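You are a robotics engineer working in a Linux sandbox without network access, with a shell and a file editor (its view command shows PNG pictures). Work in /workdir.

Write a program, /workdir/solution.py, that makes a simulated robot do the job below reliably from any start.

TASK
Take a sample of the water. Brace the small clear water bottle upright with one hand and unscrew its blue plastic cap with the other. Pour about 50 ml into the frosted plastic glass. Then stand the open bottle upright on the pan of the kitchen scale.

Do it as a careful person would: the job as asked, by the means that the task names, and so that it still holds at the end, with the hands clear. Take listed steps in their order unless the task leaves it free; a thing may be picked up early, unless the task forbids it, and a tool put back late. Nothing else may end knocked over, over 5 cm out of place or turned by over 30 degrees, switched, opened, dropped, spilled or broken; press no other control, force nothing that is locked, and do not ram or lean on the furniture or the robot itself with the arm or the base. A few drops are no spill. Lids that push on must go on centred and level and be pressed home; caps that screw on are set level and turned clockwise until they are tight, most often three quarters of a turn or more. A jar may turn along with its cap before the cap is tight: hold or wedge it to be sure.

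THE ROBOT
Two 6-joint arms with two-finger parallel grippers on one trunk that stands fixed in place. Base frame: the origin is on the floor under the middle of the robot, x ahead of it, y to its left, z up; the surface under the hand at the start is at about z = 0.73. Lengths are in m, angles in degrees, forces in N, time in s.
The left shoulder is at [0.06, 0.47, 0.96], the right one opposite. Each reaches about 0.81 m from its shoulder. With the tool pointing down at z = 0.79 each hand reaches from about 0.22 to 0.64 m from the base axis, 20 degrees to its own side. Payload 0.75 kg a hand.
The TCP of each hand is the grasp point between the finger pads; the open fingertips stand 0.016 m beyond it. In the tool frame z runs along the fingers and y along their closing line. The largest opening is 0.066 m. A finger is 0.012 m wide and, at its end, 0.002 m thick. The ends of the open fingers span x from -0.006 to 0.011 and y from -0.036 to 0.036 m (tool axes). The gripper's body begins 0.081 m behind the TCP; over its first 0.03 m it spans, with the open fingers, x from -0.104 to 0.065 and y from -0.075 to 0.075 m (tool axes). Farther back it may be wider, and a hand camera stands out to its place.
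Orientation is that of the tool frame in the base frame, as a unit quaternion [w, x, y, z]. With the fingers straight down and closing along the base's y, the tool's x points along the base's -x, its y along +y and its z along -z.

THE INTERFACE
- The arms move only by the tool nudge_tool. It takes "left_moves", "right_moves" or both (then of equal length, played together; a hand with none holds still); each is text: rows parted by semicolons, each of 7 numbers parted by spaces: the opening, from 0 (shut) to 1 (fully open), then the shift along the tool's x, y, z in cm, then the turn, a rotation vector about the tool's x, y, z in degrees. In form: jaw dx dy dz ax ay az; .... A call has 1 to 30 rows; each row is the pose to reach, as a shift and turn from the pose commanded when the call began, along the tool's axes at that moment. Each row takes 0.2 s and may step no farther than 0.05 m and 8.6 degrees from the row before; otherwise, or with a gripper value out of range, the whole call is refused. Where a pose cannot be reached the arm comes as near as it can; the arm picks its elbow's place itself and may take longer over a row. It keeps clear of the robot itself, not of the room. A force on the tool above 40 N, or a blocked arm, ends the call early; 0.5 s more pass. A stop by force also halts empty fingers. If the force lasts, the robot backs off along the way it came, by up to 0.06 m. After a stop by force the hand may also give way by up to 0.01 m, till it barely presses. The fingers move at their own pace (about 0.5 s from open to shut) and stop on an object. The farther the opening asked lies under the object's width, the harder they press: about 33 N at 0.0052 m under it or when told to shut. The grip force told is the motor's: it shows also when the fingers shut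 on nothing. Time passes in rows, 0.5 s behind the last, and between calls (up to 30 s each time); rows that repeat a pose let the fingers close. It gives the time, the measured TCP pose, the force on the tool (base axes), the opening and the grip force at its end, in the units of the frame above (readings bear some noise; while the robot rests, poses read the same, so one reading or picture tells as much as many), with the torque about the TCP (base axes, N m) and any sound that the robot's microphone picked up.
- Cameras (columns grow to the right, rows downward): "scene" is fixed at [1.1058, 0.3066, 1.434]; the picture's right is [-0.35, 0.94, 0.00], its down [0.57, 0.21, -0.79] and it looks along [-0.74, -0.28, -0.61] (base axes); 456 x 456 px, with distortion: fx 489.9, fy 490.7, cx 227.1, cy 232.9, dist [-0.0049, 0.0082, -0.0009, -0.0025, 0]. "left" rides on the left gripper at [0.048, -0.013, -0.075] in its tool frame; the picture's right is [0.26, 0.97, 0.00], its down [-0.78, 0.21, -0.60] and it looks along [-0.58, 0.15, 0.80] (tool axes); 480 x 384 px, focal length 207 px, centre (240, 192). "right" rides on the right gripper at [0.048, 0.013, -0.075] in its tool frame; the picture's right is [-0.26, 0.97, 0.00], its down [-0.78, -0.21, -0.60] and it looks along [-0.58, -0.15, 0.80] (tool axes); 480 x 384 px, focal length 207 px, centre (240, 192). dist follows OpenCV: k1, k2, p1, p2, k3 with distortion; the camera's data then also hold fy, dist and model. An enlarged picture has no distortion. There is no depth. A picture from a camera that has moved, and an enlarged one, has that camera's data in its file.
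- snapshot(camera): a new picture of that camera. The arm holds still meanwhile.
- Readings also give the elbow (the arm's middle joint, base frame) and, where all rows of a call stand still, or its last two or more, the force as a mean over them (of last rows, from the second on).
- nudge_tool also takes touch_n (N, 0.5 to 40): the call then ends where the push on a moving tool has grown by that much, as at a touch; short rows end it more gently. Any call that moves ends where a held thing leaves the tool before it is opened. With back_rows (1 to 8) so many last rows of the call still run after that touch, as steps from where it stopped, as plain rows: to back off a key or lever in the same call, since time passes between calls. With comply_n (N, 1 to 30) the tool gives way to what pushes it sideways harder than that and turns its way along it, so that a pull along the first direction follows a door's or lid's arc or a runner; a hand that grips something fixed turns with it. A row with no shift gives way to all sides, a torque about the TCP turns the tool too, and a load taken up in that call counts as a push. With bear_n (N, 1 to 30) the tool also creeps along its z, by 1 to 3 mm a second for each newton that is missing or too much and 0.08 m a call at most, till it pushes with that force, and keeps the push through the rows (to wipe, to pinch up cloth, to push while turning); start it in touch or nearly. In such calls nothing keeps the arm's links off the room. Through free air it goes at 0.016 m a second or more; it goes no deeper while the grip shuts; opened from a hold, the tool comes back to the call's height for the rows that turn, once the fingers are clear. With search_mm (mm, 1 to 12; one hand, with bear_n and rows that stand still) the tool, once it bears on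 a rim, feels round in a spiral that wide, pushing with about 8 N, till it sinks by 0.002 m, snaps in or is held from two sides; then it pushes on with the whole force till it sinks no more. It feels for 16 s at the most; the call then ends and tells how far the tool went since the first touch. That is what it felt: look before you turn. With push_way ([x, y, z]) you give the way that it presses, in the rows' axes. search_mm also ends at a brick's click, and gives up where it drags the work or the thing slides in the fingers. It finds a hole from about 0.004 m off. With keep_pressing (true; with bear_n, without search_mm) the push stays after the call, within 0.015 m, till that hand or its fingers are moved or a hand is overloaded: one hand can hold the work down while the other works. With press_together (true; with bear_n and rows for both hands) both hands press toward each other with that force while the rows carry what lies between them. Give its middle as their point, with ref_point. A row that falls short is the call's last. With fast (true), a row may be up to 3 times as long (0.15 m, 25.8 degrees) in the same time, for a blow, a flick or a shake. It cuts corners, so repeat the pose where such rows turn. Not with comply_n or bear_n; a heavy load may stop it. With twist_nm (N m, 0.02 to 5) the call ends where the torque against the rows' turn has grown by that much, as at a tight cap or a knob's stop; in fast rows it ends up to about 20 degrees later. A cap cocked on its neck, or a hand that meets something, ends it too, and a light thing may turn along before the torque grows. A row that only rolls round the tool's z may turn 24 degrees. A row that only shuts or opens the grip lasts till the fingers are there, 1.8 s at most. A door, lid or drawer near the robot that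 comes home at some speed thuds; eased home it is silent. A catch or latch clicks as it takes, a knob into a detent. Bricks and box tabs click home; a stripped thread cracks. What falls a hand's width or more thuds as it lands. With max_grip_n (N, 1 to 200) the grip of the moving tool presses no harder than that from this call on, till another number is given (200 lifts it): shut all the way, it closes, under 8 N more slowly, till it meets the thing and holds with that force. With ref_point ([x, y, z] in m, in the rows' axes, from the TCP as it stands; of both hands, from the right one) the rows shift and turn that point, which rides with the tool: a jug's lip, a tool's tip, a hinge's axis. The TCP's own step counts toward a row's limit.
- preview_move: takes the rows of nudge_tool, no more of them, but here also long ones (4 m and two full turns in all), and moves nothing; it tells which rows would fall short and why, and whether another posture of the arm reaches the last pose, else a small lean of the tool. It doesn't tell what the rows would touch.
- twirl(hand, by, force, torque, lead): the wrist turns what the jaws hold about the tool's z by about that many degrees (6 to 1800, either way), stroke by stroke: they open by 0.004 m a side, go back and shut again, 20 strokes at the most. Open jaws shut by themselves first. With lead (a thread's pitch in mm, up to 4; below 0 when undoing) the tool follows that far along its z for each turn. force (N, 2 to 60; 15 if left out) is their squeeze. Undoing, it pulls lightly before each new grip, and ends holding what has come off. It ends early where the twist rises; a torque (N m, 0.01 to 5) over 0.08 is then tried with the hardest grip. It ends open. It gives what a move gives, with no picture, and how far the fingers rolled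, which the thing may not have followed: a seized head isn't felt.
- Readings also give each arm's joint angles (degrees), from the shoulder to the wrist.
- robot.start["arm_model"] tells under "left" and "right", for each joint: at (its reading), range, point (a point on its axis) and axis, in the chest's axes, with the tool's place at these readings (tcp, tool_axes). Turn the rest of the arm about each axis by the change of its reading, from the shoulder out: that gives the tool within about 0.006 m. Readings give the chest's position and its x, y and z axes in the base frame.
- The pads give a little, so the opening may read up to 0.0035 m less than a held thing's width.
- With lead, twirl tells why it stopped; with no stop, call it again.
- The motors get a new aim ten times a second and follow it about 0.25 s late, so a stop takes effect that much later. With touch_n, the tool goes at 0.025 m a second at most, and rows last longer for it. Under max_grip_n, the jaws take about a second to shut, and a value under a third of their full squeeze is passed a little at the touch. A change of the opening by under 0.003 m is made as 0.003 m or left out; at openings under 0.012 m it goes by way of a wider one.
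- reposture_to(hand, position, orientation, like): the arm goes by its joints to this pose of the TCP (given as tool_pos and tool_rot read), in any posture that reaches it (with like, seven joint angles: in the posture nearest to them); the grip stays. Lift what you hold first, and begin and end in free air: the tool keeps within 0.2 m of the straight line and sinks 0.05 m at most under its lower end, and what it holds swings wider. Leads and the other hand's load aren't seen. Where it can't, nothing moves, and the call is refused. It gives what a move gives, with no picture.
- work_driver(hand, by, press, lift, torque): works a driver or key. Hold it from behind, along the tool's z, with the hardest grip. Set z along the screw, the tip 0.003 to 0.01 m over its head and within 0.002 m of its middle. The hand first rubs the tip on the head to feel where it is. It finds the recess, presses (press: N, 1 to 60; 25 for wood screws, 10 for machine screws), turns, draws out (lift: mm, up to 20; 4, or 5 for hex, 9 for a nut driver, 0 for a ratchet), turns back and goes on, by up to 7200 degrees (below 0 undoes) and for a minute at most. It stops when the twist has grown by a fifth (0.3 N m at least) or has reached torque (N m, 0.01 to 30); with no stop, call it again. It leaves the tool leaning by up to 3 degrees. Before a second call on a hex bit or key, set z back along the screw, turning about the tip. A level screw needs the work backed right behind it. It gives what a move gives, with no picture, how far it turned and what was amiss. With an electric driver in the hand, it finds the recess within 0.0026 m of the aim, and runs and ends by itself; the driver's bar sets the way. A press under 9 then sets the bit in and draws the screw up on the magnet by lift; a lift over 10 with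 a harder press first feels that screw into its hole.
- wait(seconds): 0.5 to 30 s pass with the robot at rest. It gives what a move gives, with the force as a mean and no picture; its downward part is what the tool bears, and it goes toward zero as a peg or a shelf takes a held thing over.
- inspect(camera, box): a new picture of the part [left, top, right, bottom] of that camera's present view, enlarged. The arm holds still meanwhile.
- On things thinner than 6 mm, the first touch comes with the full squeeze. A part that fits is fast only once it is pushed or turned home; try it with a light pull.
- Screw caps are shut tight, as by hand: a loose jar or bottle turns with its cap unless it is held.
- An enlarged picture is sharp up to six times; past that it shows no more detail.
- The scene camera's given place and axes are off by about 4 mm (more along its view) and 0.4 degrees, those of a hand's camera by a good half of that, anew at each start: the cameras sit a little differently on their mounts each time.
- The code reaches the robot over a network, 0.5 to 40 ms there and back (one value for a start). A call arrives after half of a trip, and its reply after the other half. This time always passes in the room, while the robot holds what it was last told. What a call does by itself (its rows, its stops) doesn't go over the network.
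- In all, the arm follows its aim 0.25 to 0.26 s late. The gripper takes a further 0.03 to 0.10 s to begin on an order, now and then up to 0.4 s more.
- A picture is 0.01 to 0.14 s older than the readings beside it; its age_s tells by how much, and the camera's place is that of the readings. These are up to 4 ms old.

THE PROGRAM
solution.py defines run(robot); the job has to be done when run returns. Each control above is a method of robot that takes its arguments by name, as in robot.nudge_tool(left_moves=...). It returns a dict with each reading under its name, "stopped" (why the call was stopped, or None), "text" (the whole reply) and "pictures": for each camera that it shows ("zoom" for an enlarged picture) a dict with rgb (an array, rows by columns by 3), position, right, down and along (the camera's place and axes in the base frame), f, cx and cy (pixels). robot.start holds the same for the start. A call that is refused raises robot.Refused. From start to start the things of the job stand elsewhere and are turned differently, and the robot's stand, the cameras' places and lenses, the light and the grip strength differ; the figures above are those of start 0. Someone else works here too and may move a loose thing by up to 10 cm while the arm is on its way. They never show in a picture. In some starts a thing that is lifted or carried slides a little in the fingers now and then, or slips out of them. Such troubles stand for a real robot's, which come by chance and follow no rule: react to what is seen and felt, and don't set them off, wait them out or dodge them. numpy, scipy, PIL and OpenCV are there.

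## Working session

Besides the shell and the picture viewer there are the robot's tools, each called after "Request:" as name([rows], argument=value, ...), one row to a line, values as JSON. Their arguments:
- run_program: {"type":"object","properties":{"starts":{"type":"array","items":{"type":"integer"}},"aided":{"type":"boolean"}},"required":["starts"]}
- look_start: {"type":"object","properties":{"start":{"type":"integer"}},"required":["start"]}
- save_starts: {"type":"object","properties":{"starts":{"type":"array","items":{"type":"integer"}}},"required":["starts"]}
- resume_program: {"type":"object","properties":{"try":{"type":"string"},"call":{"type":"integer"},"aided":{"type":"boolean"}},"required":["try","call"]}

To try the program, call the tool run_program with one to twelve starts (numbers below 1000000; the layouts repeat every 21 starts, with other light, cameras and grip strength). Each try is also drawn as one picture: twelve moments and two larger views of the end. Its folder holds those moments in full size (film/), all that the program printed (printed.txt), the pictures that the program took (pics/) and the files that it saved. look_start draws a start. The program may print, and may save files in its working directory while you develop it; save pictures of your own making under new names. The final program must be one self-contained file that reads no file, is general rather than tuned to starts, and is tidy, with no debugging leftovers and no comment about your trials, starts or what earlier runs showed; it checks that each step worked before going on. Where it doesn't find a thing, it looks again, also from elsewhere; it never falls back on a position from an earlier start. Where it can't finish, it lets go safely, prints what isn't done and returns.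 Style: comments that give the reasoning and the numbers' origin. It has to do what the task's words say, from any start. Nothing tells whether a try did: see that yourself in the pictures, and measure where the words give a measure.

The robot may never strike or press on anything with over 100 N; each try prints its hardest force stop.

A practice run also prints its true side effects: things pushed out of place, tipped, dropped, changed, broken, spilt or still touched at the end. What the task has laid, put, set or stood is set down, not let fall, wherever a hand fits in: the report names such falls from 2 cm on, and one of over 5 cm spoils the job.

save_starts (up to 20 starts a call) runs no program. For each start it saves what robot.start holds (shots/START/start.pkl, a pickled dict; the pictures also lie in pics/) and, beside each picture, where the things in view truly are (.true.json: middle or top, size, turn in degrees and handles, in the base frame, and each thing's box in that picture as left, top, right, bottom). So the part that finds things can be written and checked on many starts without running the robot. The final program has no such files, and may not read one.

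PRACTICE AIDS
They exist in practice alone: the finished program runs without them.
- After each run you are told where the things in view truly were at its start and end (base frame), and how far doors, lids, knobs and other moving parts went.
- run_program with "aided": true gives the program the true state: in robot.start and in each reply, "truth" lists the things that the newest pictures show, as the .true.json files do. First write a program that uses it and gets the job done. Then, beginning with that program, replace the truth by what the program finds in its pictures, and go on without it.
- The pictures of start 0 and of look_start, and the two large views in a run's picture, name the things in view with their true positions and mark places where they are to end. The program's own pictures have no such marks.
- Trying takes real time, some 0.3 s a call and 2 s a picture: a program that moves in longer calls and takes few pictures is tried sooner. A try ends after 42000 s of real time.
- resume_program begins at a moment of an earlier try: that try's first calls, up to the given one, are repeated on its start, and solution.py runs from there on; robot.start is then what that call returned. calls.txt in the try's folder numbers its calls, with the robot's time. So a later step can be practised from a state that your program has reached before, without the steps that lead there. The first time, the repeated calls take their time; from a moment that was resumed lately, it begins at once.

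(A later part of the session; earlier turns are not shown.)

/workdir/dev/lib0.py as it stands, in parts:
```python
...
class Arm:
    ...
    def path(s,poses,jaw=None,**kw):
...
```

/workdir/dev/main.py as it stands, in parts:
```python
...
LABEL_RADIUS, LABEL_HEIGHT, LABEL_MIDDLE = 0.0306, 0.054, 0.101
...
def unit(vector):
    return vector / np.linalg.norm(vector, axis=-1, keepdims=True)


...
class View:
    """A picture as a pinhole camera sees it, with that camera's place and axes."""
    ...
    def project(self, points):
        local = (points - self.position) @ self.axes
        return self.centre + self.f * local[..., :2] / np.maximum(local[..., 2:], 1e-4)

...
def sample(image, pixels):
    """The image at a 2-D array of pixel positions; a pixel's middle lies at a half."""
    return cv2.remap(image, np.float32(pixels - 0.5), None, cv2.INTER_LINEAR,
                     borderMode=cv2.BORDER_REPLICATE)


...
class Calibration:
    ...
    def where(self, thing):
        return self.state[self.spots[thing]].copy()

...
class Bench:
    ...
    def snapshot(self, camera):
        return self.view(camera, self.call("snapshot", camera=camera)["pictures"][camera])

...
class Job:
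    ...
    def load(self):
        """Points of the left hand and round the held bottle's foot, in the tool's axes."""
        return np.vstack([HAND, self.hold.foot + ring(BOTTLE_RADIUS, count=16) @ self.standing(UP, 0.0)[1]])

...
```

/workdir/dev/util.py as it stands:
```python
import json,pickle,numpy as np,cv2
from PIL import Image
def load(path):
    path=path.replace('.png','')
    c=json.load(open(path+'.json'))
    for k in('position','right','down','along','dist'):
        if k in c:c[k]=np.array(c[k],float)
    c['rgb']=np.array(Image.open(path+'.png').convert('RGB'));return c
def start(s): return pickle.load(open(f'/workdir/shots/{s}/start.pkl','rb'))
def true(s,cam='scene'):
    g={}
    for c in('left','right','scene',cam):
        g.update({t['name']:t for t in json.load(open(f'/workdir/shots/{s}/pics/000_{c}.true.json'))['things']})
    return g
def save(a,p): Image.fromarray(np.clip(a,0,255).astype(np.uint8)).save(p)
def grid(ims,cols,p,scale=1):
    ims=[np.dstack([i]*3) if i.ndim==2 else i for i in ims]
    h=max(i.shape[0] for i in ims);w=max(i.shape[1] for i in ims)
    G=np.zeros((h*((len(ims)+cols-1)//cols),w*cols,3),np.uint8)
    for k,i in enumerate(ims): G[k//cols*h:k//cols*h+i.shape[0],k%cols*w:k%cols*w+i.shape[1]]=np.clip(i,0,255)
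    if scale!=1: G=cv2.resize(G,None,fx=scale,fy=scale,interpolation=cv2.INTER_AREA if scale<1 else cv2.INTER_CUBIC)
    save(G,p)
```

```bash
cd /workdir; grep -nE "HELD|plan_pour|GAUGE|REST" runs/023_start2/log.txt | cut -c1-200 | head -70; ls runs/023_start2/pics | grep png | tail -75 | tr '\n' ' '; cat dev/mont.py
```

```text
184:HELD # 161 gap 0.0498 marks 392 band -0.3 firm change [-0.   0.5] [ 0.7 -0.2] true-believed in tool [-0.1 -0.7 -0.9] tilt 0 believed 0.6
189:HELD # 164 gap 0.0498 marks 392 band -0.2 firm change [-0.2  0.3] [ 0.4 -0.1] true-believed in tool [-0.3 -0.5 -1.2] tilt 1 believed 0.0
194:HELD # 167 gap 0.0498 marks 392 band -0.2 firm change [-0.2  0.2] [ 0.3 -0.1] true-believed in tool [ 0.5 -0.4 -1.1] tilt 0 believed 0.3
197:#168 t=206.4 >> plan_pour
198:#168 t=206.6 << plan_pour (Plan(toward=np.float64(-128.73497994308775), azimuth=np.float64(-38.73497994308774), floor=0.033), array([ 1.0911,  0.6867,  0.8004, -0.0054,  1.312 , -0.1142])) bottle 
207:HELD # 174 gap 0.048 marks 392 band -1.3 firm change [ 4.3 -4.4] [-1.  -0.9] true-believed in tool [-1.8  0.7  1.4] tilt 6 believed 2.6
212:GAUGE #178 t=221.28 tilt 39.7 V 0.0 run 0 fit 0.0 flow 0.0
213:HELD # 179 gap 0.0483 marks 392 band -1.4 firm change None true-believed in tool [ 4.9  1.  -2.1] tilt 40 believed 39.7
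215:GAUGE #181 t=222.04 tilt 41.8 V 0.0 run 0 fit 0.0 flow 0.0
217:GAUGE #183 t=222.84 tilt 44.2 V 0.0 run 0 fit 0.0 flow 0.0
218:HELD # 184 gap 0.0483 marks 392 band -1.4 firm change [ 1.8 -0.4] [0.2 0.6] true-believed in tool [ 1.6  1.4 -1.7] tilt 44 believed 44.2
220:GAUGE #186 t=223.64 tilt 45.7 V 0.0 run 0 fit 0.0 flow 0.0
222:GAUGE #188 t=224.34 tilt 48.1 V 0.0 run 0 fit 0.0 flow 0.0
223:HELD # 189 gap 0.0483 marks 392 band -1.4 firm change [ 2.1 -1.4] [-0.8  0.3] true-believed in tool [ 1.2  0.3 -1.2] tilt 48 believed 48.2
225:GAUGE #191 t=225.24 tilt 49.9 V 0.0 run 0 fit 0.0 flow 0.0
227:GAUGE #193 t=226.04 tilt 51.9 V 0.0 run 0 fit 0.0 flow 0.0
228:HELD # 194 gap 0.0483 marks 392 band -1.5 firm change [ 1.3 -3.6] [-5.7 -0.3] true-believed in tool [2.5 0.8 1.1] tilt 52 believed 52.0
230:GAUGE #196 t=226.84 tilt 53.9 V 0.0 run 0 fit 0.0 flow 0.0
232:GAUGE #198 t=227.54 tilt 56.2 V 0.0 run 0 fit 0.0 flow 0.0
233:HELD # 199 gap 0.0477 marks 392 band -2.5 firm change [ 4.6 -2.8] [0.1 5.4] true-believed in tool [ 9.2  0.8 -5.1] tilt 55 believed 56.3
235:GAUGE #201 t=228.34 tilt 58.2 V 0.0 run 0 fit 0.0 flow 0.0
237:GAUGE #203 t=229.04 tilt 59.8 V 0.0 run 0 fit 0.0 flow 0.0
238:HELD # 204 gap 0.0477 marks 392 band -2.4 firm change None true-believed in tool [ 9.2  0.5 -4.9] tilt 59 believed 59.8
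240:GAUGE #206 t=229.84 tilt 62.1 V 0.0 run 0 fit 0.0 flow 0.0
242:GAUGE #208 t=230.64 tilt 63.7 V 0.0 run 0 fit 0.0 flow 0.0
243:HELD # 209 gap 0.0477 marks 392 band -2.6 firm change None true-believed in tool [ 8.9  0.5 -5.2] tilt 63 believed 63.7
245:GAUGE #211 t=231.44 tilt 66.0 V 0.0 run 0 fit 0.0 flow 0.0
247:GAUGE #213 t=232.14 tilt 68.2 V 0.0 run 0 fit 0.0 flow 0.0
248:HELD # 214 gap 0.0477 marks 392 band -2.4 firm change [ 4.6 -3.1] [-0.5  5. ] true-believed in tool [ 9.2  1.2 -4.9] tilt 67 believed 68.2
250:GAUGE #216 t=232.94 tilt 69.6 V 0.0 run 0 fit 0.0 flow 0.0
252:GAUGE #218 t=233.64 tilt 72.1 V 0.0 run 0 fit 0.0 flow 0.0
253:HELD # 219 gap 0.0477 marks 392 band -2.5 firm change None true-believed in tool [ 8.6  0.6 -5. ] tilt 71 believed 72.1
255:GAUGE #221 t=234.44 tilt 74.3 V 0.0 run 0 fit 0.0 flow 0.0
257:GAUGE #223 t=235.24 tilt 75.9 V 0.0 run 0 fit 0.0 flow 0.0
258:HELD # 224 gap 0.0477 marks 392 band -2.7 firm change [ 4.6 -4.9] [-3.2  4.4] true-believed in tool [ 9.1  0.4 -4.9] tilt 75 believed 75.9
260:GAUGE #226 t=236.04 tilt 77.0 V 0.0 run 0 fit 0.0 flow 0.0
262:GAUGE #228 t=236.74 tilt 78.4 V 0.0 run 0 fit 0.0 flow 0.0
264:GAUGE #230 t=237.44 tilt 78.6 V 0.0 run 0 fit 0.0 flow 0.0
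266:GAUGE #232 t=238.14 tilt 80.2 V 0.0 run 0 fit 0.0 flow 0.0
267:HELD # 233 gap 0.0477 marks 392 band -2.4 firm change None true-believed in tool [ 9.   0.  -5.2] tilt 79 believed 80.2
269:GAUGE #235 t=238.94 tilt 81.1 V 0.0 run 0 fit 0.0 flow 0.0
271:GAUGE #237 t=239.74 tilt 81.8 V 0.0 run 0 fit 0.0 flow 0.0
273:GAUGE #239 t=240.44 tilt 82.9 V 0.0 run 0 fit 0.0 flow 0.0
275:GAUGE #241 t=241.14 tilt 84.5 V 0.0 run 0 fit 0.0 flow 0.0
276:HELD # 242 gap 0.0477 marks 392 band -2.5 firm change [ 5.8 -5.3] [-1.6  3.9] true-believed in tool [ 8.8 -0.3 -4.9] tilt 83 believed 84.5
278:GAUGE #244 t=241.94 tilt 84.7 V 11.7 run 0 fit 12.0 flow 7.9
279:GAUGE #245 t=242.08 tilt 84.7 V 10.2 run 1 fit 12.3 flow 12.4
280:GAUGE #246 t=242.22 tilt 84.7 V 14.8 run 1 fit 15.6 flow 13.8
281:GAUGE #247 t=242.36 tilt 84.7 V 17.2 run 0 fit 17.5 flow 13.8
282:GAUGE #248 t=242.50 tilt 84.7 V 21.2 run 1 fit 19.7 flow 14.2
283:GAUGE #249 t=242.64 tilt 84.7 V 19.5 run 1 fit 21.6 flow 13.9
284:GAUGE #250 t=242.78 tilt 84.7 V 35.6 run 1 fit 27.8 flow 21.5
285:GAUGE #251 t=242.92 tilt 84.7 V 39.0 run 1 fit 40.1 flow 28.6
287:REST 54.2 [53.3 55.1 54.2] after [40.1 28.6] lag 0.49 tilt 84.7
298:HELD # 260 gap 0.0477 marks 392 band -1.7 firm change None true-believed in tool [ 7.   0.6 -5.5] tilt 7 believed 0.5
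305:HELD # 263 gap 0.0477 marks 392 band -1.9 firm change None true-believed in tool [ 7.1 -1.2 -5.1] tilt 6 believed 0.4
110_zoom.png 114_zoom.png 134_zoom.png 138_zoom.png 139_zoom.png 142_zoom.png 143_zoom.png 146_left.png 148_left.png 152_left.png 157_zoom.png 161_zoom.png 167_zoom.png 186_left.png 189_left.png 192_left.png 193_zoom.png 199_zoom.png 200_left.png 203_zoom.png 204_zoom.png 205_left.png 207_zoom.png 209_zoom.png 210_left.png 212_zoom.png 214_zoom.png 215_left.png 217_zoom.png 219_zoom.png 220_left.png 222_zoom.png 225_zoom.png 226_left.png 228_zoom.png 230_zoom.png 231_left.png 233_zoom.png 235_zoom.png 236_left.png 238_zoom.png 240_zoom.png 241_left.png 243_zoom.png 245_zoom.png 246_left.png 248_zoom.png 250_zoom.png 251_left.png 253_zoom.png 255_zoom.png 257_zoom.png 259_zoom.png 260_left.png 262_zoom.png 265_zoom.png 267_zoom.png 269_zoom.png 270_left.png 272_zoom.png 273_zoom.png 274_zoom.png 275_zoom.png 276_zoom.png 277_zoom.png 278_zoom.png 279_zoom.png 281_zoom.png 282_zoom.png 283_zoom.png 289_left.png 290_zoom.png 292_left.png 293_zoom.png 304_left.png import sys
from PIL import Image, ImageDraw
import os
def mont(files,out,cols=4,scale=1.0):
    ims=[Image.open(f).convert('RGB') for f in files]
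    ims=[i.resize((int(i.width*scale),int(i.height*scale)),Image.LANCZOS) for i in ims]
    w=max(i.width for i in ims);h=max(i.height for i in ims)
    rows=(len(ims)+cols-1)//cols
    W=Image.new('RGB',(w*min(cols,len(ims)),h*rows))
    for k,(i,f) in enumerate(zip(ims,files)):
        ImageDraw.Draw(i).text((3,3),os.path.basename(f),fill='red')
        W.paste(i,((k%cols)*w,(k//cols)*h))
    W.save(out)
if __name__=='__main__':
    mont(sys.argv[4:],sys.argv[1],int(sys.argv[2]),float(sys.argv[3]))
```

```bash
cd /workdir; P=runs/023_start2/pics; python3 dev/mont.py /tmp/m.png 4 0.8 $P/200_left.png $P/205_left.png $P/231_left.png $P/270_left.png $P/204_zoom.png $P/255_zoom.png $P/273_zoom.png $P/283_zoom.png; ls runs/023_start2/film; python3 -c "
from PIL import Image
print(Image.open('$P/273_zoom.png').size)"; cat $P/273_zoom.json
```

```text
00_0s.png
01_19s.png
02_43s.png
03_63s.png
04_81s.png
05_100s.png
06_113s.png
07_135s.png
08_164s.png
09_201s.png
10_240s.png
11_275s.png
(480, 384)
{"position": [0.2986, 0.003, 1.0487], "right": [-0.8153, 0.577, 0.049], "down": [0.3516, 0.4261, 0.8335], "along": [0.4601, 0.6967, -0.5503], "f": 1168.0, "cx": 149.6, "cy": 598.6, "age_s": 0.016}
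```

View /tmp/m.png

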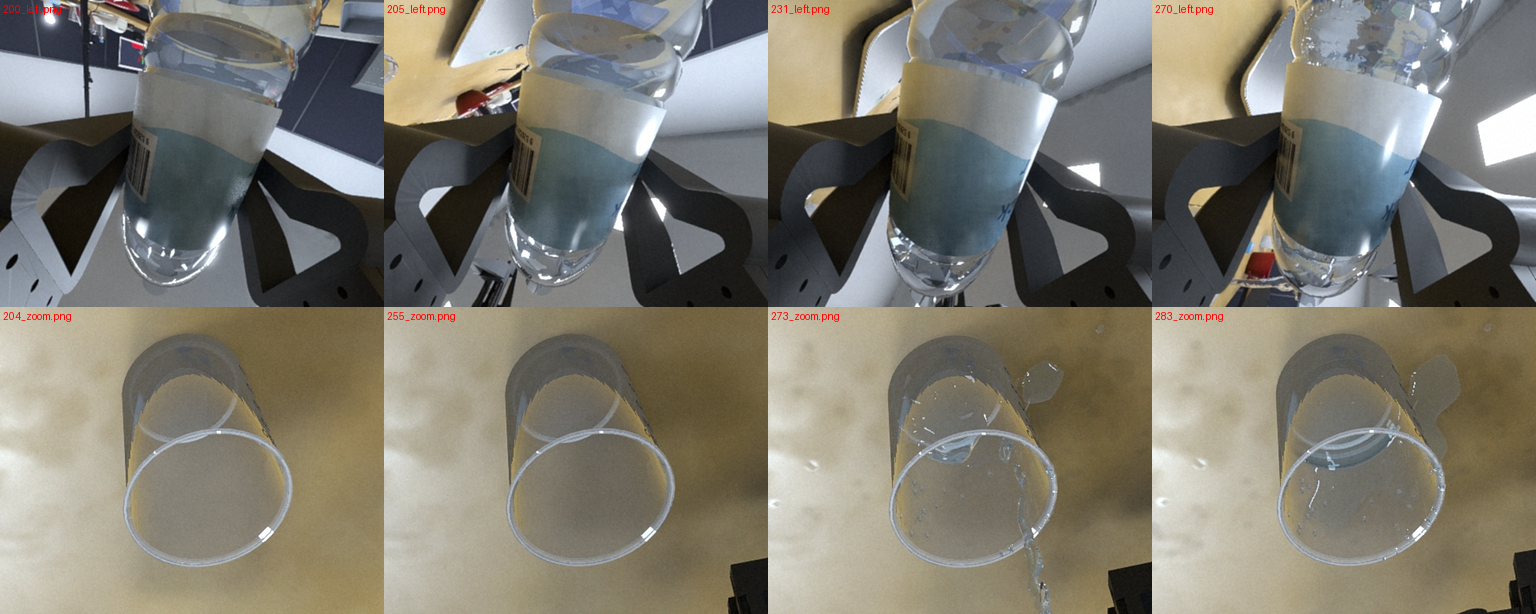

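```bash
cd /workdir; sed -n '255,272p' runs/023_start2/calls.txt | cut -c1-150; cp solution.py /tmp/solution_keep.py; cat > solution.py <<'E'
import numpy as np
def run(robot):
    r=robot.snapshot(camera='right'); p=r['pictures']['right']
    R=np.column_stack([p[k] for k in('right','down','along')])
    print(robot.start.keys())
    for cam in('left','scene'): robot.snapshot(camera=cam)
    robot.inspect(camera='right',box=[180,60,420,300])
E
```

```text
255 245.0 s inspect
256 246.5 s nudge_tool
257 249.4 s nudge_tool
258 250.6 s nudge_tool
259 254.7 s nudge_tool
260 254.7 s snapshot
261 254.8 s inspect
262 258.8 s nudge_tool
263 258.8 s snapshot
264 258.9 s inspect
265 260.9 s nudge_tool
266 261.9 s nudge_tool
267 264.2 s nudge_tool
268 265.1 s nudge_tool
269 266.0 s nudge_tool
270 266.9 s nudge_tool
271 268.6 s nudge_tool
272 271.7 s nudge_tool
```

Request:
resume_program(try="023_start2", call=258, aided=true)

```text
start 2: the program ran to its end; ended at 251 s after 4 calls; force stops 1, the hardest at 40 N; side effects: bottle blue is still touched; picture: runs/024_start2/film.png
truly, at the start (base frame, m): still water bottle middle [0.403, 0.024, 0.826], turned 120.0 degrees; frosted plastic glass middle [0.393, 0.204, 0.763], turned 175.0 degrees; kitchen scale pan top [0.61, 0.118, 0.748], turned 0.0 degrees; bottle cap middle [0.403, 0.024, 0.918], turned 120.0 degrees; wooden cube middle [0.555, 0.345, 0.75], turned -78.0 degrees
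truly, at the end (base frame, m): still water bottle middle [0.431, 0.269, 0.921], turned 160.0 degrees; frosted plastic glass middle [0.393, 0.204, 0.763], turned 175.0 degrees; kitchen scale pan top [0.61, 0.118, 0.748], turned 0.0 degrees; wooden cube middle [0.555, 0.345, 0.75], turned -78.0 degrees; wooden cube middle [0.585, 0.405, 0.75], turned -63.0 degrees; wooden cube middle [0.485, 0.46, 0.75], turned -49.0 degrees; wooden cube middle [0.68, 0.262, 0.75], turned -82.0 degrees; kitchen scale middle [0.61, 0.1, 0.739], turned 0.0 degrees; wooden cube middle [0.69, 0.452, 0.75], turned -112.0 degrees; kitchen scale tare button middle [0.665, 0.014, 0.749], slid to -0.0 (shut 0.0, open 0.002); sponge middle [0.55, 0.58, 0.746]; sorting tray middle [0.83, 0.36, 0.745], turned -87.0 degrees; bottle cap middle [0.33, -0.271, 0.738], turned -88.0 degrees
truly, parts that move: measuring tape hook slides from 0 (shut) to 45 (open) mm: -0 at the start, -0 to -0 on the way, -0 at the end; kitchen scale tare button slides from 0 (shut) to 2 (open) mm: -0 at the start, -0 to -0 on the way, -0 at the end
dict_keys(['stopped', 'text', 'time_s', 'left_tool_pos', 'left_tool_rot', 'left_contact_force', 'left_torque', 'left_finger_gap', 'left_finger_force', 'left_joint angles', 'left_elbow', 'right_tool_pos', 'right_tool_rot', 'right_contact_force', 'right_torque', 'right_finger_gap', 'right_finger_force', 'right_joint angles', 'right_elbow', "right joints allow a turn about the tool's z of", 'chest position', 'chest axes', 'stops so far', 'truth', 'pictures', 'arm_model'])
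```

Request:
resume_program(try="023_start2", call=222, aided=true)

```text
start 2: the program ran to its end; ended at 235 s after 4 calls; force stops 1, the hardest at 40 N; side effects: bottle blue tipped; bottle blue is still touched; picture: runs/025_start2/film.png
truly, at the start (base frame, m): still water bottle middle [0.403, 0.024, 0.826], turned 120.0 degrees; frosted plastic glass middle [0.393, 0.204, 0.763], turned 175.0 degrees; kitchen scale pan top [0.61, 0.118, 0.748], turned 0.0 degrees; bottle cap middle [0.403, 0.024, 0.918], turned 120.0 degrees; wooden cube middle [0.555, 0.345, 0.75], turned -78.0 degrees
truly, at the end (base frame, m): still water bottle middle [0.457, 0.297, 0.838], turned 140.0 degrees; frosted plastic glass middle [0.393, 0.204, 0.763], turned 175.0 degrees; kitchen scale pan top [0.61, 0.118, 0.748], turned 0.0 degrees; wooden cube middle [0.555, 0.345, 0.75], turned -78.0 degrees; wooden cube middle [0.585, 0.405, 0.75], turned -63.0 degrees; wooden cube middle [0.485, 0.46, 0.75], turned -49.0 degrees; wooden cube middle [0.68, 0.262, 0.75], turned -82.0 degrees; kitchen scale middle [0.61, 0.1, 0.739], turned 0.0 degrees; wooden cube middle [0.69, 0.452, 0.75], turned -112.0 degrees; sponge middle [0.55, 0.58, 0.746]; kitchen scale tare button middle [0.665, 0.014, 0.749], slid to -0.0 (shut 0.0, open 0.002); sorting tray middle [0.83, 0.36, 0.745], turned -87.0 degrees; funnel middle [0.85, 0.15, 0.792], turned -70.0 degrees; bottle cap middle [0.33, -0.271, 0.738], turned -88.0 degrees; large marking tape roll middle [0.8, 0.525, 0.739], turned -90.0 degrees
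truly, parts that move: measuring tape hook slides from 0 (shut) to 45 (open) mm: -0 at the start, -0 to -0 on the way, -0 at the end; kitchen scale tare button slides from 0 (shut) to 2 (open) mm: -0 at the start, -0 to -0 on the way, -0 at the end
dict_keys(['stopped', 'text', 'time_s', 'left_tool_pos', 'left_tool_rot', 'left_contact_force', 'left_torque', 'left_finger_gap', 'left_finger_force', 'left_joint angles', 'left_elbow', 'right_tool_pos', 'right_tool_rot', 'right_contact_force', 'right_torque', 'right_finger_gap', 'right_finger_force', 'right_joint angles', 'right_elbow', "left joints allow a turn about the tool's z of", 'chest position', 'chest axes', 'stops so far', 'truth', 'pictures', 'arm_model'])
```

```bash
cd /workdir; P=runs/025_start2/pics; ls $P; python3 dev/mont.py /tmp/m.png 2 1.5 $(ls $P/*.png | tail -4)
```

```text
252_right.json
252_right.png
253_left.json
253_left.png
254_scene.json
254_scene.png
255_zoom.json
255_zoom.png
```

View /tmp/m.png

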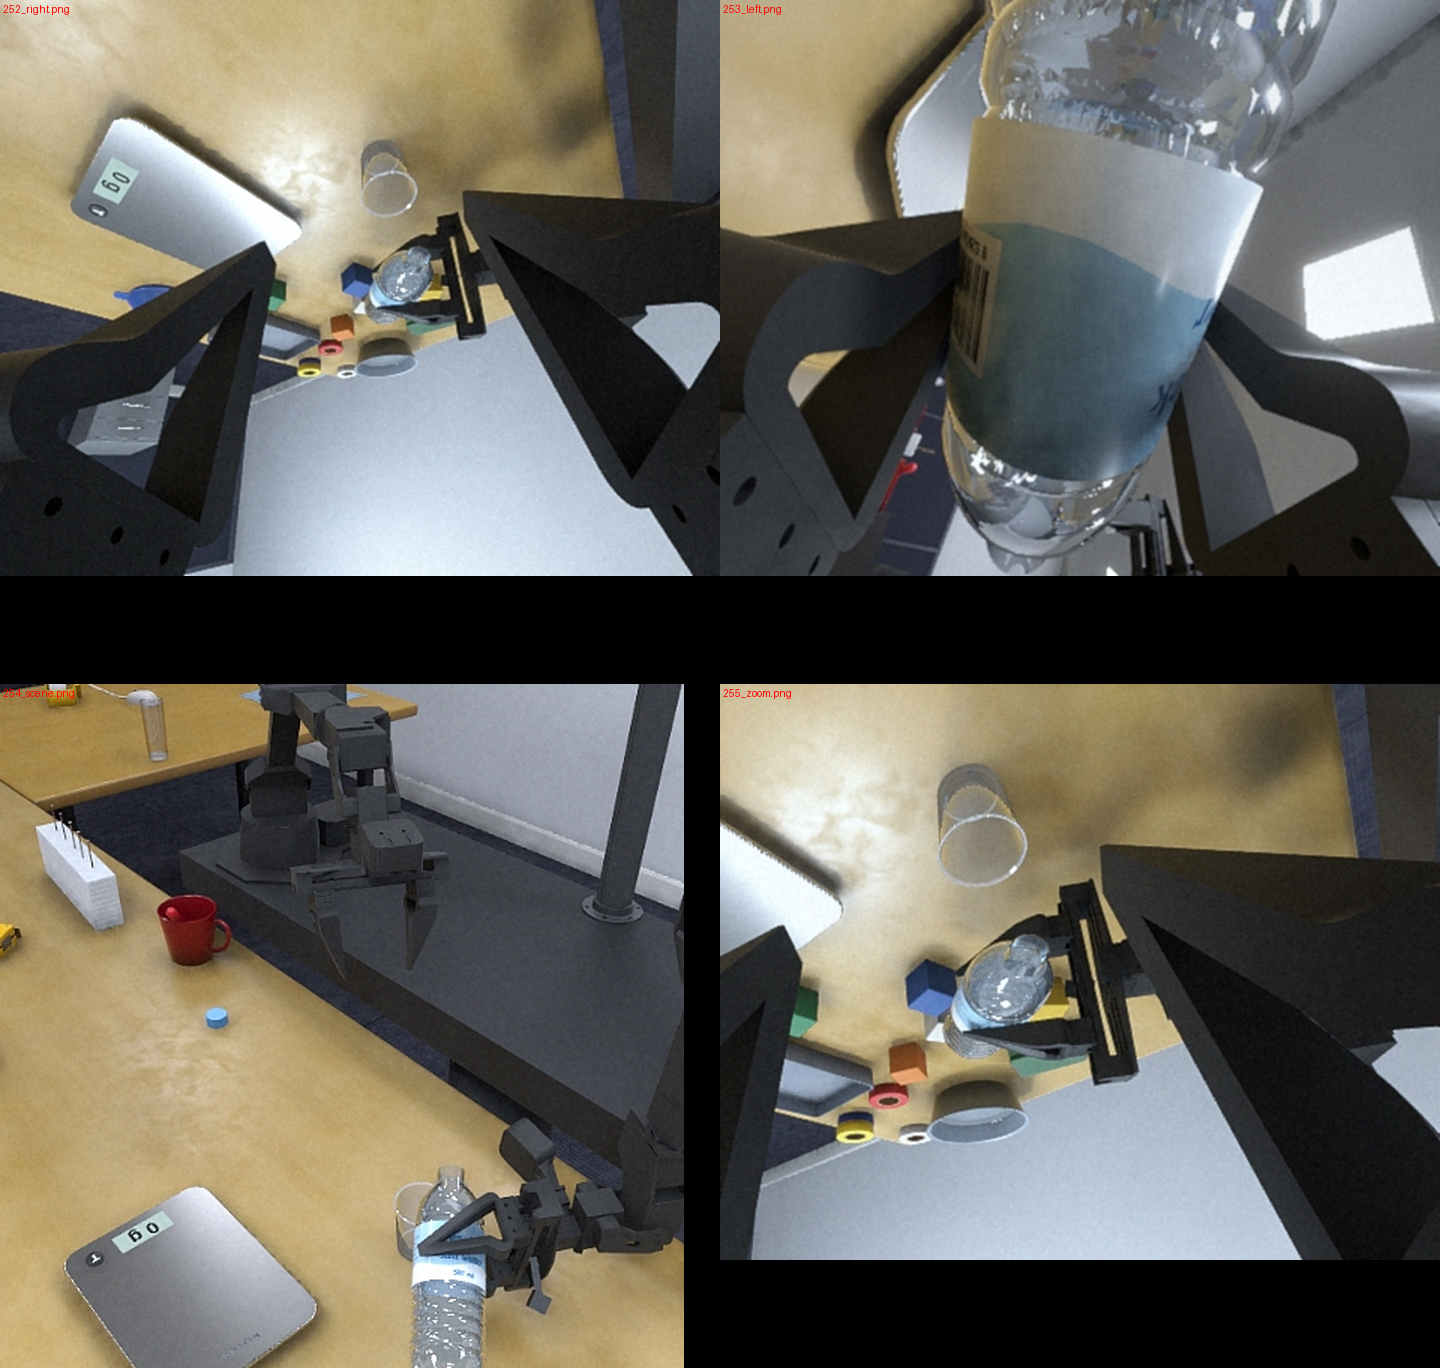

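```bash
cd /workdir; cp /tmp/solution_keep.py solution.py; cat dev/t27.py | head -40; python3 - <<'E'
import pickle,glob
for f in sorted(glob.glob('runs/*/views.pkl')):
    try: v=pickle.load(open(f,'rb'))
    except Exception as e: print(f,e); continue
    h=[x for x in v if x[0]=='hold']
    if h: print(f,len(h),len(h[0]),h[0][-1])
E
```

```text
import sys,glob,re; sys.path.insert(0,'dev')
from t24 import *
class O: pass
for d in sorted(glob.glob('runs/02[12]_start*')):
    prev=None; res=[]
    for v,m0,a0,t in holds(d):
        if prev is None or not np.allclose(prev,m0):
            b=O(); b.left=O(); b.left.gap=.052; b.left.eye=v.position
            ax=Rotation.align_vectors([UP],[a0])[0].as_matrix(); b.left.pose=lambda:(np.zeros(3),ax)
            Hold.look=lambda s:cur; cur=v; h=Hold(b,ax@(m0-LABEL_MIDDLE*a0)); f0=h.foot; res.append('\n REF'); prev=m0; continue
        cur=v; h.update(); c=h.foot+LABEL_MIDDLE*h.axis-h.middle
        res.append('%.0f/%.0f%s'%(c[0]*1000,np.degrees(np.arcsin(np.cross(a0,h.axis)[1])),'' if h.firm else '!'))
    print(d,' '.join(res))
runs/020_start1/views.pkl 20 5 {'name': 'still water bottle', 'centre': [0.447, -0.124, 0.826], 'size': [0.062, 0.062, 0.192], 'yaw': -155.0, 'tilt': 0, 'foot_top_z': [0.73, 0.922], 'time': 130.3}
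runs/020_start12/views.pkl 12 5 {'name': 'still water bottle', 'centre': [0.295, -0.05, 0.826], 'size': [0.062, 0.062, 0.192], 'yaw': 108.0, 'tilt': 1, 'foot_top_z': [0.73, 0.923], 'time': 128.1}
runs/020_start26/views.pkl 5 5 {'name': 'still water bottle', 'centre': [0.453, -0.12, 0.826], 'size': [0.062, 0.062, 0.192], 'yaw': -27.0, 'tilt': 0, 'foot_top_z': [0.73, 0.922], 'time': 132.0}
runs/020_start7/views.pkl 12 5 {'name': 'still water bottle', 'centre': [0.325, -0.195, 0.826], 'size': [0.062, 0.062, 0.192], 'yaw': -165.0, 'tilt': 0, 'foot_top_z': [0.73, 0.922], 'time': 147.2}
runs/021_start0/views.pkl 19 5 {'name': 'still water bottle', 'centre': [0.45, -0.126, 0.826], 'size': [0.062, 0.062, 0.192], 'yaw': -97.0, 'tilt': 0, 'foot_top_z': [0.73, 0.922], 'time': 115.6}
runs/021_start1/views.pkl 20 5 {'name': 'still water bottle', 'centre': [0.447, -0.124, 0.826], 'size': [0.062, 0.062, 0.192], 'yaw': -155.0, 'tilt': 0, 'foot_top_z': [0.73, 0.922], 'time': 119.0}
runs/021_start26/views.pkl 5 5 {'name': 'still water bottle', 'centre': [0.45, -0.124, 0.826], 'size': [0.062, 0.062, 0.192], 'yaw': -27.0, 'tilt': 0, 'foot_top_z': [0.73, 0.922], 'time': 124.5}
runs/021_start7/views.pkl 12 5 {'name': 'still water bottle', 'centre': [0.325, -0.198, 0.826], 'size': [0.062, 0.062, 0.192], 'yaw': -163.0, 'tilt': 0, 'foot_top_z': [0.73, 0.922], 'time': 163.4}
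runs/022_start1/views.pkl 19 5 {'name': 'still water bottle', 'centre': [0.395, -0.104, 0.826], 'size': [0.062, 0.062, 0.192], 'yaw': -149.0, 'tilt': 1, 'foot_top_z': [0.73, 0.923], 'time': 118.2}
runs/022_start2/views.pkl 22 5 {'name': 'still water bottle', 'centre': [0.399, -0.083, 0.826], 'size': [0.062, 0.062, 0.192], 'yaw': 120.0, 'tilt': 0, 'foot_top_z': [0.73, 0.922], 'time': 102.9}
runs/022_start26/views.pkl 18 5 {'name': 'still water bottle', 'centre': [0.398, -0.104, 0.826], 'size': [0.062, 0.062, 0.192], 'yaw': -20.0, 'tilt': 0, 'foot_top_z': [0.73, 0.922], 'time': 123.4}
runs/022_start7/views.pkl 18 5 {'name': 'still water bottle', 'centre': [0.325, -0.175, 0.826], 'size': [0.062, 0.062, 0.192], 'yaw': -147.0, 'tilt': 1, 'foot_top_z': [0.729, 0.924], 'time': 139.4}
runs/023_start2/views.pkl 19 5 {'name': 'still water bottle', 'centre': [0.398, -0.077, 0.826], 'size': [0.062, 0.062, 0.192], 'yaw': 126.0, 'tilt': 0, 'foot_top_z': [0.73, 0.922], 'time': 150.3}
runs/023_start3/views.pkl 19 5 {'name': 'still water bottle', 'centre': [0.393, -0.092, 0.826], 'size': [0.062, 0.062, 0.192], 'yaw': 96.0, 'tilt': 0, 'foot_top_z': [0.73, 0.922], 'time': 123.0}
```

```bash
cd /workdir; cat dev/t24.py | head -20; cat > dev/t30.py <<'E'
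import sys,glob,pickle,time; sys.path.insert(0,'dev')
from main import *
from util import grid
np.set_printoptions(suppress=True,precision=1,linewidth=200)
def holds(d):
    for x in pickle.load(open(d+'/views.pkl','rb')):
        if x[0]=='hold':
            v=View.__new__(View); v.__dict__=x[1]; yield (v,*x[2:])
def label_points(eye,middle,axis):
    """outline, outward normals (3d), patches"""
    to=eye-middle; to=to-(to@axis)*axis; d=np.linalg.norm(to); to/=d; side=np.cross(axis,to)
    sp=np.arccos(LABEL_RADIUS/d)
    def wall(a,h):
        a,h=np.broadcast_arrays(a,h); return LABEL_RADIUS*(np.cos(a)[...,None]*to+np.sin(a)[...,None]*side)+h[...,None]*axis
    arc=np.linspace(-.9,.9,20)*sp; hs=np.linspace(-.95,.95,20)*LABEL_HEIGHT/2
    out=np.stack([wall(arc,-LABEL_HEIGHT/2),wall(arc,LABEL_HEIGHT/2),wall(-sp,hs),wall(sp,hs)])
    return out,wall
def moved(pts,middle,ch):
    c,s=np.cos(ch[:,2:]),np.sin(ch[:,2:]); x,y,z=pts.T
    return middle+np.stack([c*x+s*z+ch[:,:1],y+0*c,c*z-s*x+ch[:,1:2]],-1)
def fit(v,middle,axis,dbg=None):
    out,wall=label_points(v.position,middle,axis)
    px=v.project(middle+out); tang=unit(np.gradient(px,axis=1)).reshape(-1,2); out=out.reshape(-1,3)
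    nx,ny=tang[:,1],-tang[:,0]
    a=np.linspace(-.6,.6,5)[:,None]
    inn=wall(a,np.array([0.0,.008,.016,.023])).reshape(-1,3); outn=wall(a,np.array([-.022,.032,.04])).reshape(-1,3)
    best=np.array([.015,0,0]); half=np.array([.027,.015,np.radians(18)]); 
    for blur,n in((3,(55,19,13)),(1.3,(13,13,13))):
        logs=v.logs(blur); gx,gy=(cv2.Sobel(logs,-1,*o)*blur/8*2.5 for o in((1,0),(0,1)))
        J=np.dstack([(gx*gx).sum(2),(gx*gy).sum(2),(gy*gy).sum(2),logs[...,1]-logs[...,0]])
        ch=best+np.stack(np.meshgrid(*[np.linspace(-h,h,k) for h,k in zip(half,n)],indexing='ij'),-1).reshape(-1,3)
        P=moved(out,middle,ch); pix=v.project(P); S=sample(J,pix)
        ac=np.sqrt(np.abs(S[...,0]*nx*nx+2*S[...,1]*nx*ny+S[...,2]*ny*ny)); al=np.sqrt(np.abs(S[...,0]*ny*ny-2*S[...,1]*nx*ny+S[...,2]*nx*nx))
        e=np.maximum(ac-al,0); e=e/(e+.25)
        sh=np.all((pix>1)&(pix<v.size-1),-1)
        e=np.where(sh,e,.25)
        teal=sample(J[...,3],v.project(moved(np.vstack([inn,outn]),middle,ch)))
        lo,hi=np.percentile(teal,[15,85]); teal=np.clip((teal-lo)/(hi-lo),0,1)
        reg=teal[:,:len(inn)].mean(1)-teal[:,len(inn):].mean(1)
        sc=e.mean(1)+(.3*reg if blur>2 else 0)
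        k=np.argmax(sc); best=ch[k]; half=np.array([.0018,.003,np.radians(4.5)])
        if blur>2:
            far=(np.abs(ch-best)>[.005,.005,.1]).any(1); marg=sc[k]-sc[far].max(); r0=reg[k]
    return best,e[k].reshape(4,-1).mean(1),marg,r0,pix[k]
if __name__=='__main__':
    ims=[]
    for d in sorted(glob.glob(sys.argv[1])):
        prev=None; print(d)
        for i,(v,m0,a0,t) in enumerate(holds(d)):
            t0=time.time(); b,e,marg,reg,pix=fit(v,m0,a0)
            ref=prev is None or not np.allclose(prev,m0); prev=m0
            print('  ',i,'REF' if ref else '   ',b[:2]*1000,'%.1f'%np.degrees(b[2]),'e',(e*100).round(),'marg %.2f reg %.2f'%(marg,reg),'tilt',t and t['tilt'],'%.2fs'%(time.time()-t0))
            im=v.rgb.copy()
            for p in pix: cv2.circle(im,tuple(np.int32(p)),2,(255,0,0),-1)
            cv2.putText(im,d[5:]+' %d'%i,(5,20),0,.6,(255,255,0),2); ims.append(im[:,110:400])
    pickle.dump(ims,open('/tmp/ims.pkl','wb'))
E
python3 dev/t30.py 'runs/02[23]_start2'; python3 - <<'E'
import sys,pickle; sys.path.insert(0,'dev')
from util import grid
ims=pickle.load(open('/tmp/ims.pkl','rb')); grid(ims[::3][:14],7,'/tmp/m.png',0.9)
E
```

```text
import sys,glob,re; sys.path.insert(0,'dev')
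from util import *; from main import *
np.set_printoptions(suppress=True,precision=1,linewidth=200)
def holds(d):
    out=[]
    for v in pickle.load(open(d+'/views.pkl','rb')):
        if v[0]=='hold' and len(v)==5:
            w=View.__new__(View); w.__dict__.update(v[1]); out.append((w,v[2],v[3],v[4]))
    return out
def label_points(view,middles,axes):
    """rim pairs and side pairs"""
    out=view.position-middles; out=out-axes*np.sum(out*axes,-1,keepdims=True)
    dist=np.linalg.norm(out,axis=-1,keepdims=True); out=out/dist; side=np.cross(axes,out)
    def at(angle,h,r=LABEL_RADIUS):
        return view.project(middles[:,None]+h[...,None]*axes[:,None]+r*(np.cos(angle)[...,None]*out[:,None]+np.sin(angle)[...,None]*side[:,None]))
    return at,np.arccos(np.minimum(LABEL_RADIUS/dist,1))
def score(view,logs,teal,middles,axes,w):
    at,graze=label_points(view,middles,axes)
    a=graze*np.linspace(-.85,.85,15); top=np.full(15,LABEL_HEIGHT/2)
    rim=np.clip(sample(teal,at(a,top-w*2))-sample(teal,at(a,top+w*2)),-.15,.15).mean(1)/.15
runs/022_start2
   0 REF [-6.5  3.8] -12.0 e [27. 40. 31. 48.] marg 0.01 reg 0.54 tilt 0 0.31s
   1     [-7.8  4. ] -13.5 e [33. 31. 31. 43.] marg 0.01 reg 0.66 tilt 1 0.20s
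   2     [20.6  8.3] -6.0 e [16. 38. 72. 28.] marg 0.01 reg 0.57 tilt 6 0.21s
   3     [23.  9.] -6.0 e [19. 42. 68. 30.] marg 0.02 reg 0.57 tilt 6 0.19s
   4 REF [-0.1  5.8] -0.0 e [41. 13. 67. 52.] marg 0.02 reg 0.62 tilt 1 0.22s
   5     [-0.1  5.8] -0.0 e [41. 12. 67. 51.] marg 0.02 reg 0.63 tilt 1 0.21s
   6     [15.6  6.7] -4.5 e [15. 44. 64. 51.] marg 0.00 reg 0.28 tilt 5 0.18s
   7     [30.3 11.7] -8.2 e [25. 51. 58. 48.] marg 0.03 reg 0.36 tilt 8 0.18s
   8     [30.3 11.7] -8.2 e [25. 39. 63. 39.] marg 0.05 reg 0.35 tilt 10 0.20s
   9     [29.8 11.7] -9.0 e [25. 38. 52. 46.] marg 0.01 reg 0.23 tilt 41 0.22s
   10     [30.2 11.7] -8.2 e [25. 38. 54. 44.] marg 0.01 reg 0.23 tilt 45 0.22s
   11     [29.6 11.7] -7.5 e [25. 35. 54. 39.] marg 0.03 reg 0.24 tilt 49 0.20s
   12     [30.6 11.7] -7.5 e [25. 45. 53. 42.] marg 0.03 reg 0.20 tilt 53 0.20s
   13     [30.5 11.7] -8.2 e [25. 40. 52. 43.] marg 0.01 reg 0.26 tilt 56 0.21s
   14     [30.6 11.7] -7.5 e [25. 39. 57. 44.] marg 0.01 reg 0.25 tilt 61 0.17s
   15     [30.6 11.7] -7.5 e [25. 40. 61. 51.] marg 0.02 reg 0.29 tilt 64 0.19s
   16     [30.6 11.2] -8.2 e [25. 51. 60. 48.] marg 0.02 reg 0.31 tilt 68 0.18s
   17     [30.6 11.2] -8.2 e [25. 51. 64. 48.] marg 0.02 reg 0.38 tilt 72 0.20s
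   18     [30.  11.2] -9.0 e [25. 43. 68. 47.] marg 0.03 reg 0.41 tilt 76 0.20s
   19     [30.6 11.2] -8.2 e [25. 47. 70. 45.] marg 0.03 reg 0.33 tilt 81 0.20s
   20     [30.3 11.2] -9.0 e [25. 45. 57. 37.] marg 0.01 reg 0.35 tilt 9 0.19s
   21     [30.3 12.2] -7.5 e [25. 41. 64. 43.] marg 0.04 reg 0.33 tilt 8 0.22s
runs/023_start2
   0 REF [-2.8  4.7] -4.5 e [29. 16. 57. 49.] marg 0.01 reg 0.57 tilt 0 0.21s
   1     [-3.5  5.8] -4.5 e [32. 16. 49. 48.] marg 0.00 reg 0.63 tilt 0 0.21s
   2     [-6.3  3.3] -11.2 e [27. 26. 36. 50.] marg 0.00 reg 0.62 tilt 1 0.20s
   3     [-5.7  3.8] -5.3 e [31. 29. 48. 41.] marg 0.03 reg 0.60 tilt 0 0.20s
   4     [-12.    1.2] 4.5 e [28. 45. 37. 58.] marg 0.01 reg 0.26 tilt 6 0.18s
   5     [-1.1 -0.2] -7.5 e [31. 16. 71. 30.] marg 0.02 reg 0.58 tilt 40 0.18s
   6     [-0.2 -0.5] -6.0 e [30. 23. 79. 36.] marg 0.01 reg 0.52 tilt 44 0.20s
   7     [0.3 0.3] -4.5 e [32. 17. 79. 34.] marg 0.01 reg 0.52 tilt 48 0.19s
   8     [-2.3 -0.2] -10.5 e [21. 20. 59. 44.] marg 0.00 reg 0.59 tilt 52 0.20s
   9     [ 1.3 -2.8] -10.5 e [17. 18. 81. 52.] marg 0.02 reg 0.52 tilt 55 0.20s
   10     [ 2.2 -2.3] -8.3 e [16. 19. 81. 54.] marg 0.03 reg 0.50 tilt 59 0.21s
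   11     [-2.3 -3.8] -8.2 e [ 1. 45. 77. 42.] marg 0.01 reg 0.50 tilt 63 0.20s
   12     [-2.9 -3.3] -3.8 e [ 0. 41. 57. 62.] marg 0.01 reg 0.50 tilt 67 0.19s
   13     [ 3.8 -1.7] -9.0 e [25. 16. 68. 52.] marg 0.03 reg 0.46 tilt 71 0.22s
   14     [ 2.6 -1.7] -7.5 e [27. 23. 66. 53.] marg 0.03 reg 0.48 tilt 75 0.21s
   15     [ 2.9 -1.7] -6.8 e [24. 26. 64. 50.] marg 0.02 reg 0.51 tilt 79 0.21s
   16     [ 2.6 -2.2] -7.5 e [18. 28. 67. 43.] marg 0.00 reg 0.54 tilt 83 0.21s
   17     [ 3.8 -1.7] -9.0 e [26. 21. 72. 42.] marg 0.02 reg 0.55 tilt 7 0.23s
   18     [ 4.2 -1.2] -8.3 e [36. 15. 71. 49.] marg 0.03 reg 0.63 tilt 6 0.23s
```

View /tmp/m.png

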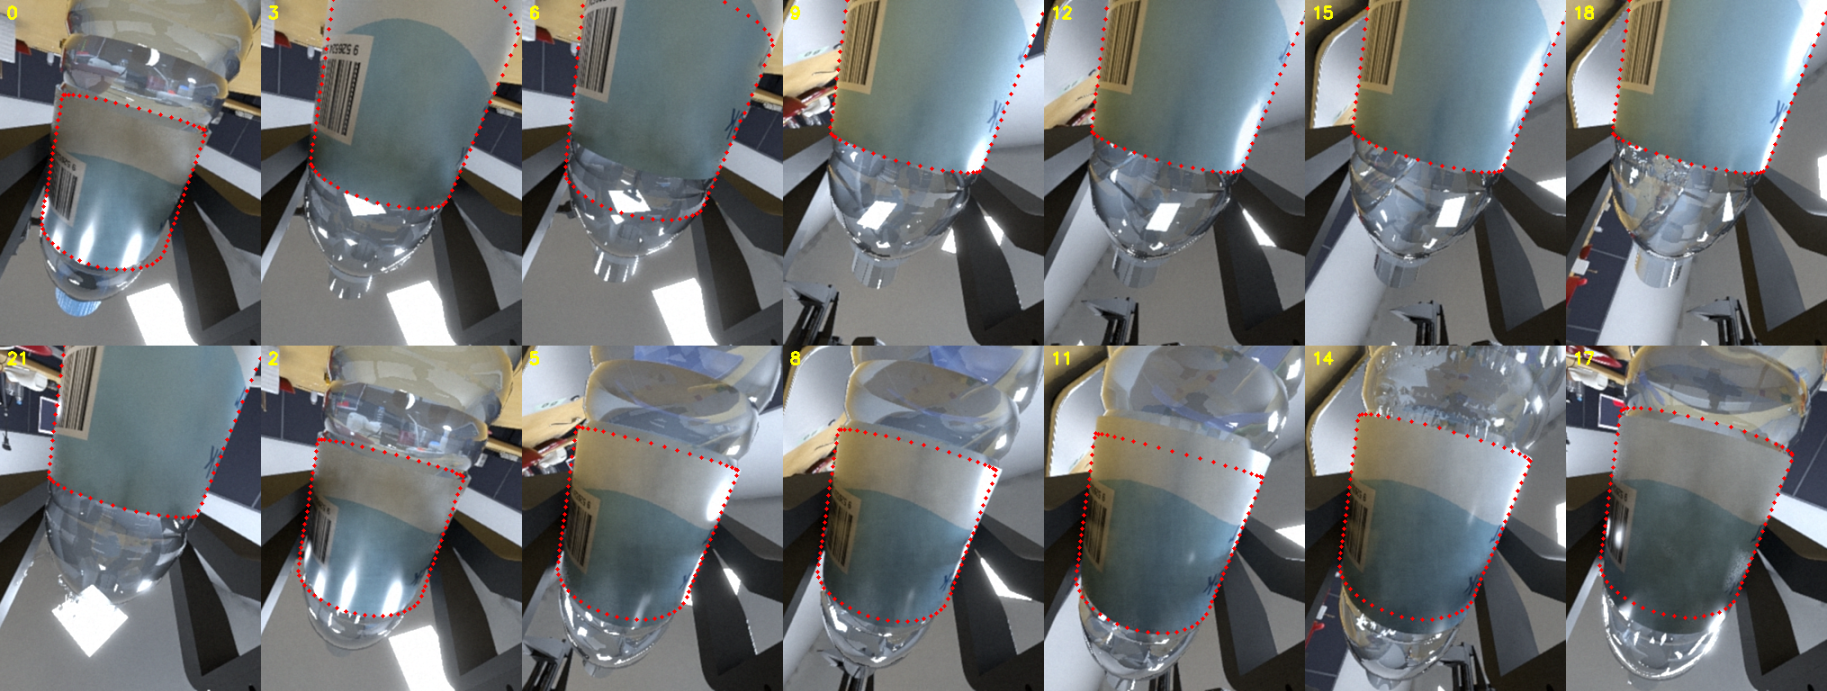

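```bash
cd /workdir; cat > /tmp/a.py <<'E'
import sys; sys.path.insert(0,'dev')
from t30 import *
ims=[]
for d in ['runs/022_start2','runs/023_start2','runs/023_start3','runs/022_start7','runs/021_start0','runs/022_start26']:
    v,m0,a0,t=list(holds(d))[1]
    print(d,m0*1000,np.degrees(np.arcsin(a0[1:])),v.position*1000)
    out,_=label_points(v.position,m0,a0); im=cv2.resize(np.uint8(255*(v.rgb/255.)**.7),None,fx=2,fy=2,interpolation=cv2.INTER_CUBIC)
    for p in v.project(m0+out).reshape(-1,2): cv2.circle(im,tuple(np.int32(p*2)),2,(255,0,0),-1)
    ims.append(im[100:740,220:760])
grid(ims,3,'/tmp/m.png')
E
python3 /tmp/a.py
```

```text
runs/022_start2 [ 3.2  2.3 -5.6] [ -0.  -10.1] [ 47.6 -12.1 -72.6]
runs/023_start2 [ 2.9  0.5 -5.3] [ -0. -10.] [ 47.5 -12.1 -72.5]
runs/023_start3 [ 9.6 -0.1 -5.1] [ 0.6 -9.6] [ 45.5 -13.6 -71.1]
runs/022_start7 [ 6.   0.3 -5.2] [-0.1 -9.9] [ 44.4 -12.1 -73. ]
runs/021_start0 [ 5.7 -0.1 -4.6] [  0.2 -10. ] [ 43.9 -12.3 -74. ]
runs/022_start26 [ 6.9 -0.  -4.2] [  0.  -10.1] [ 46.3 -13.1 -72.3]
```

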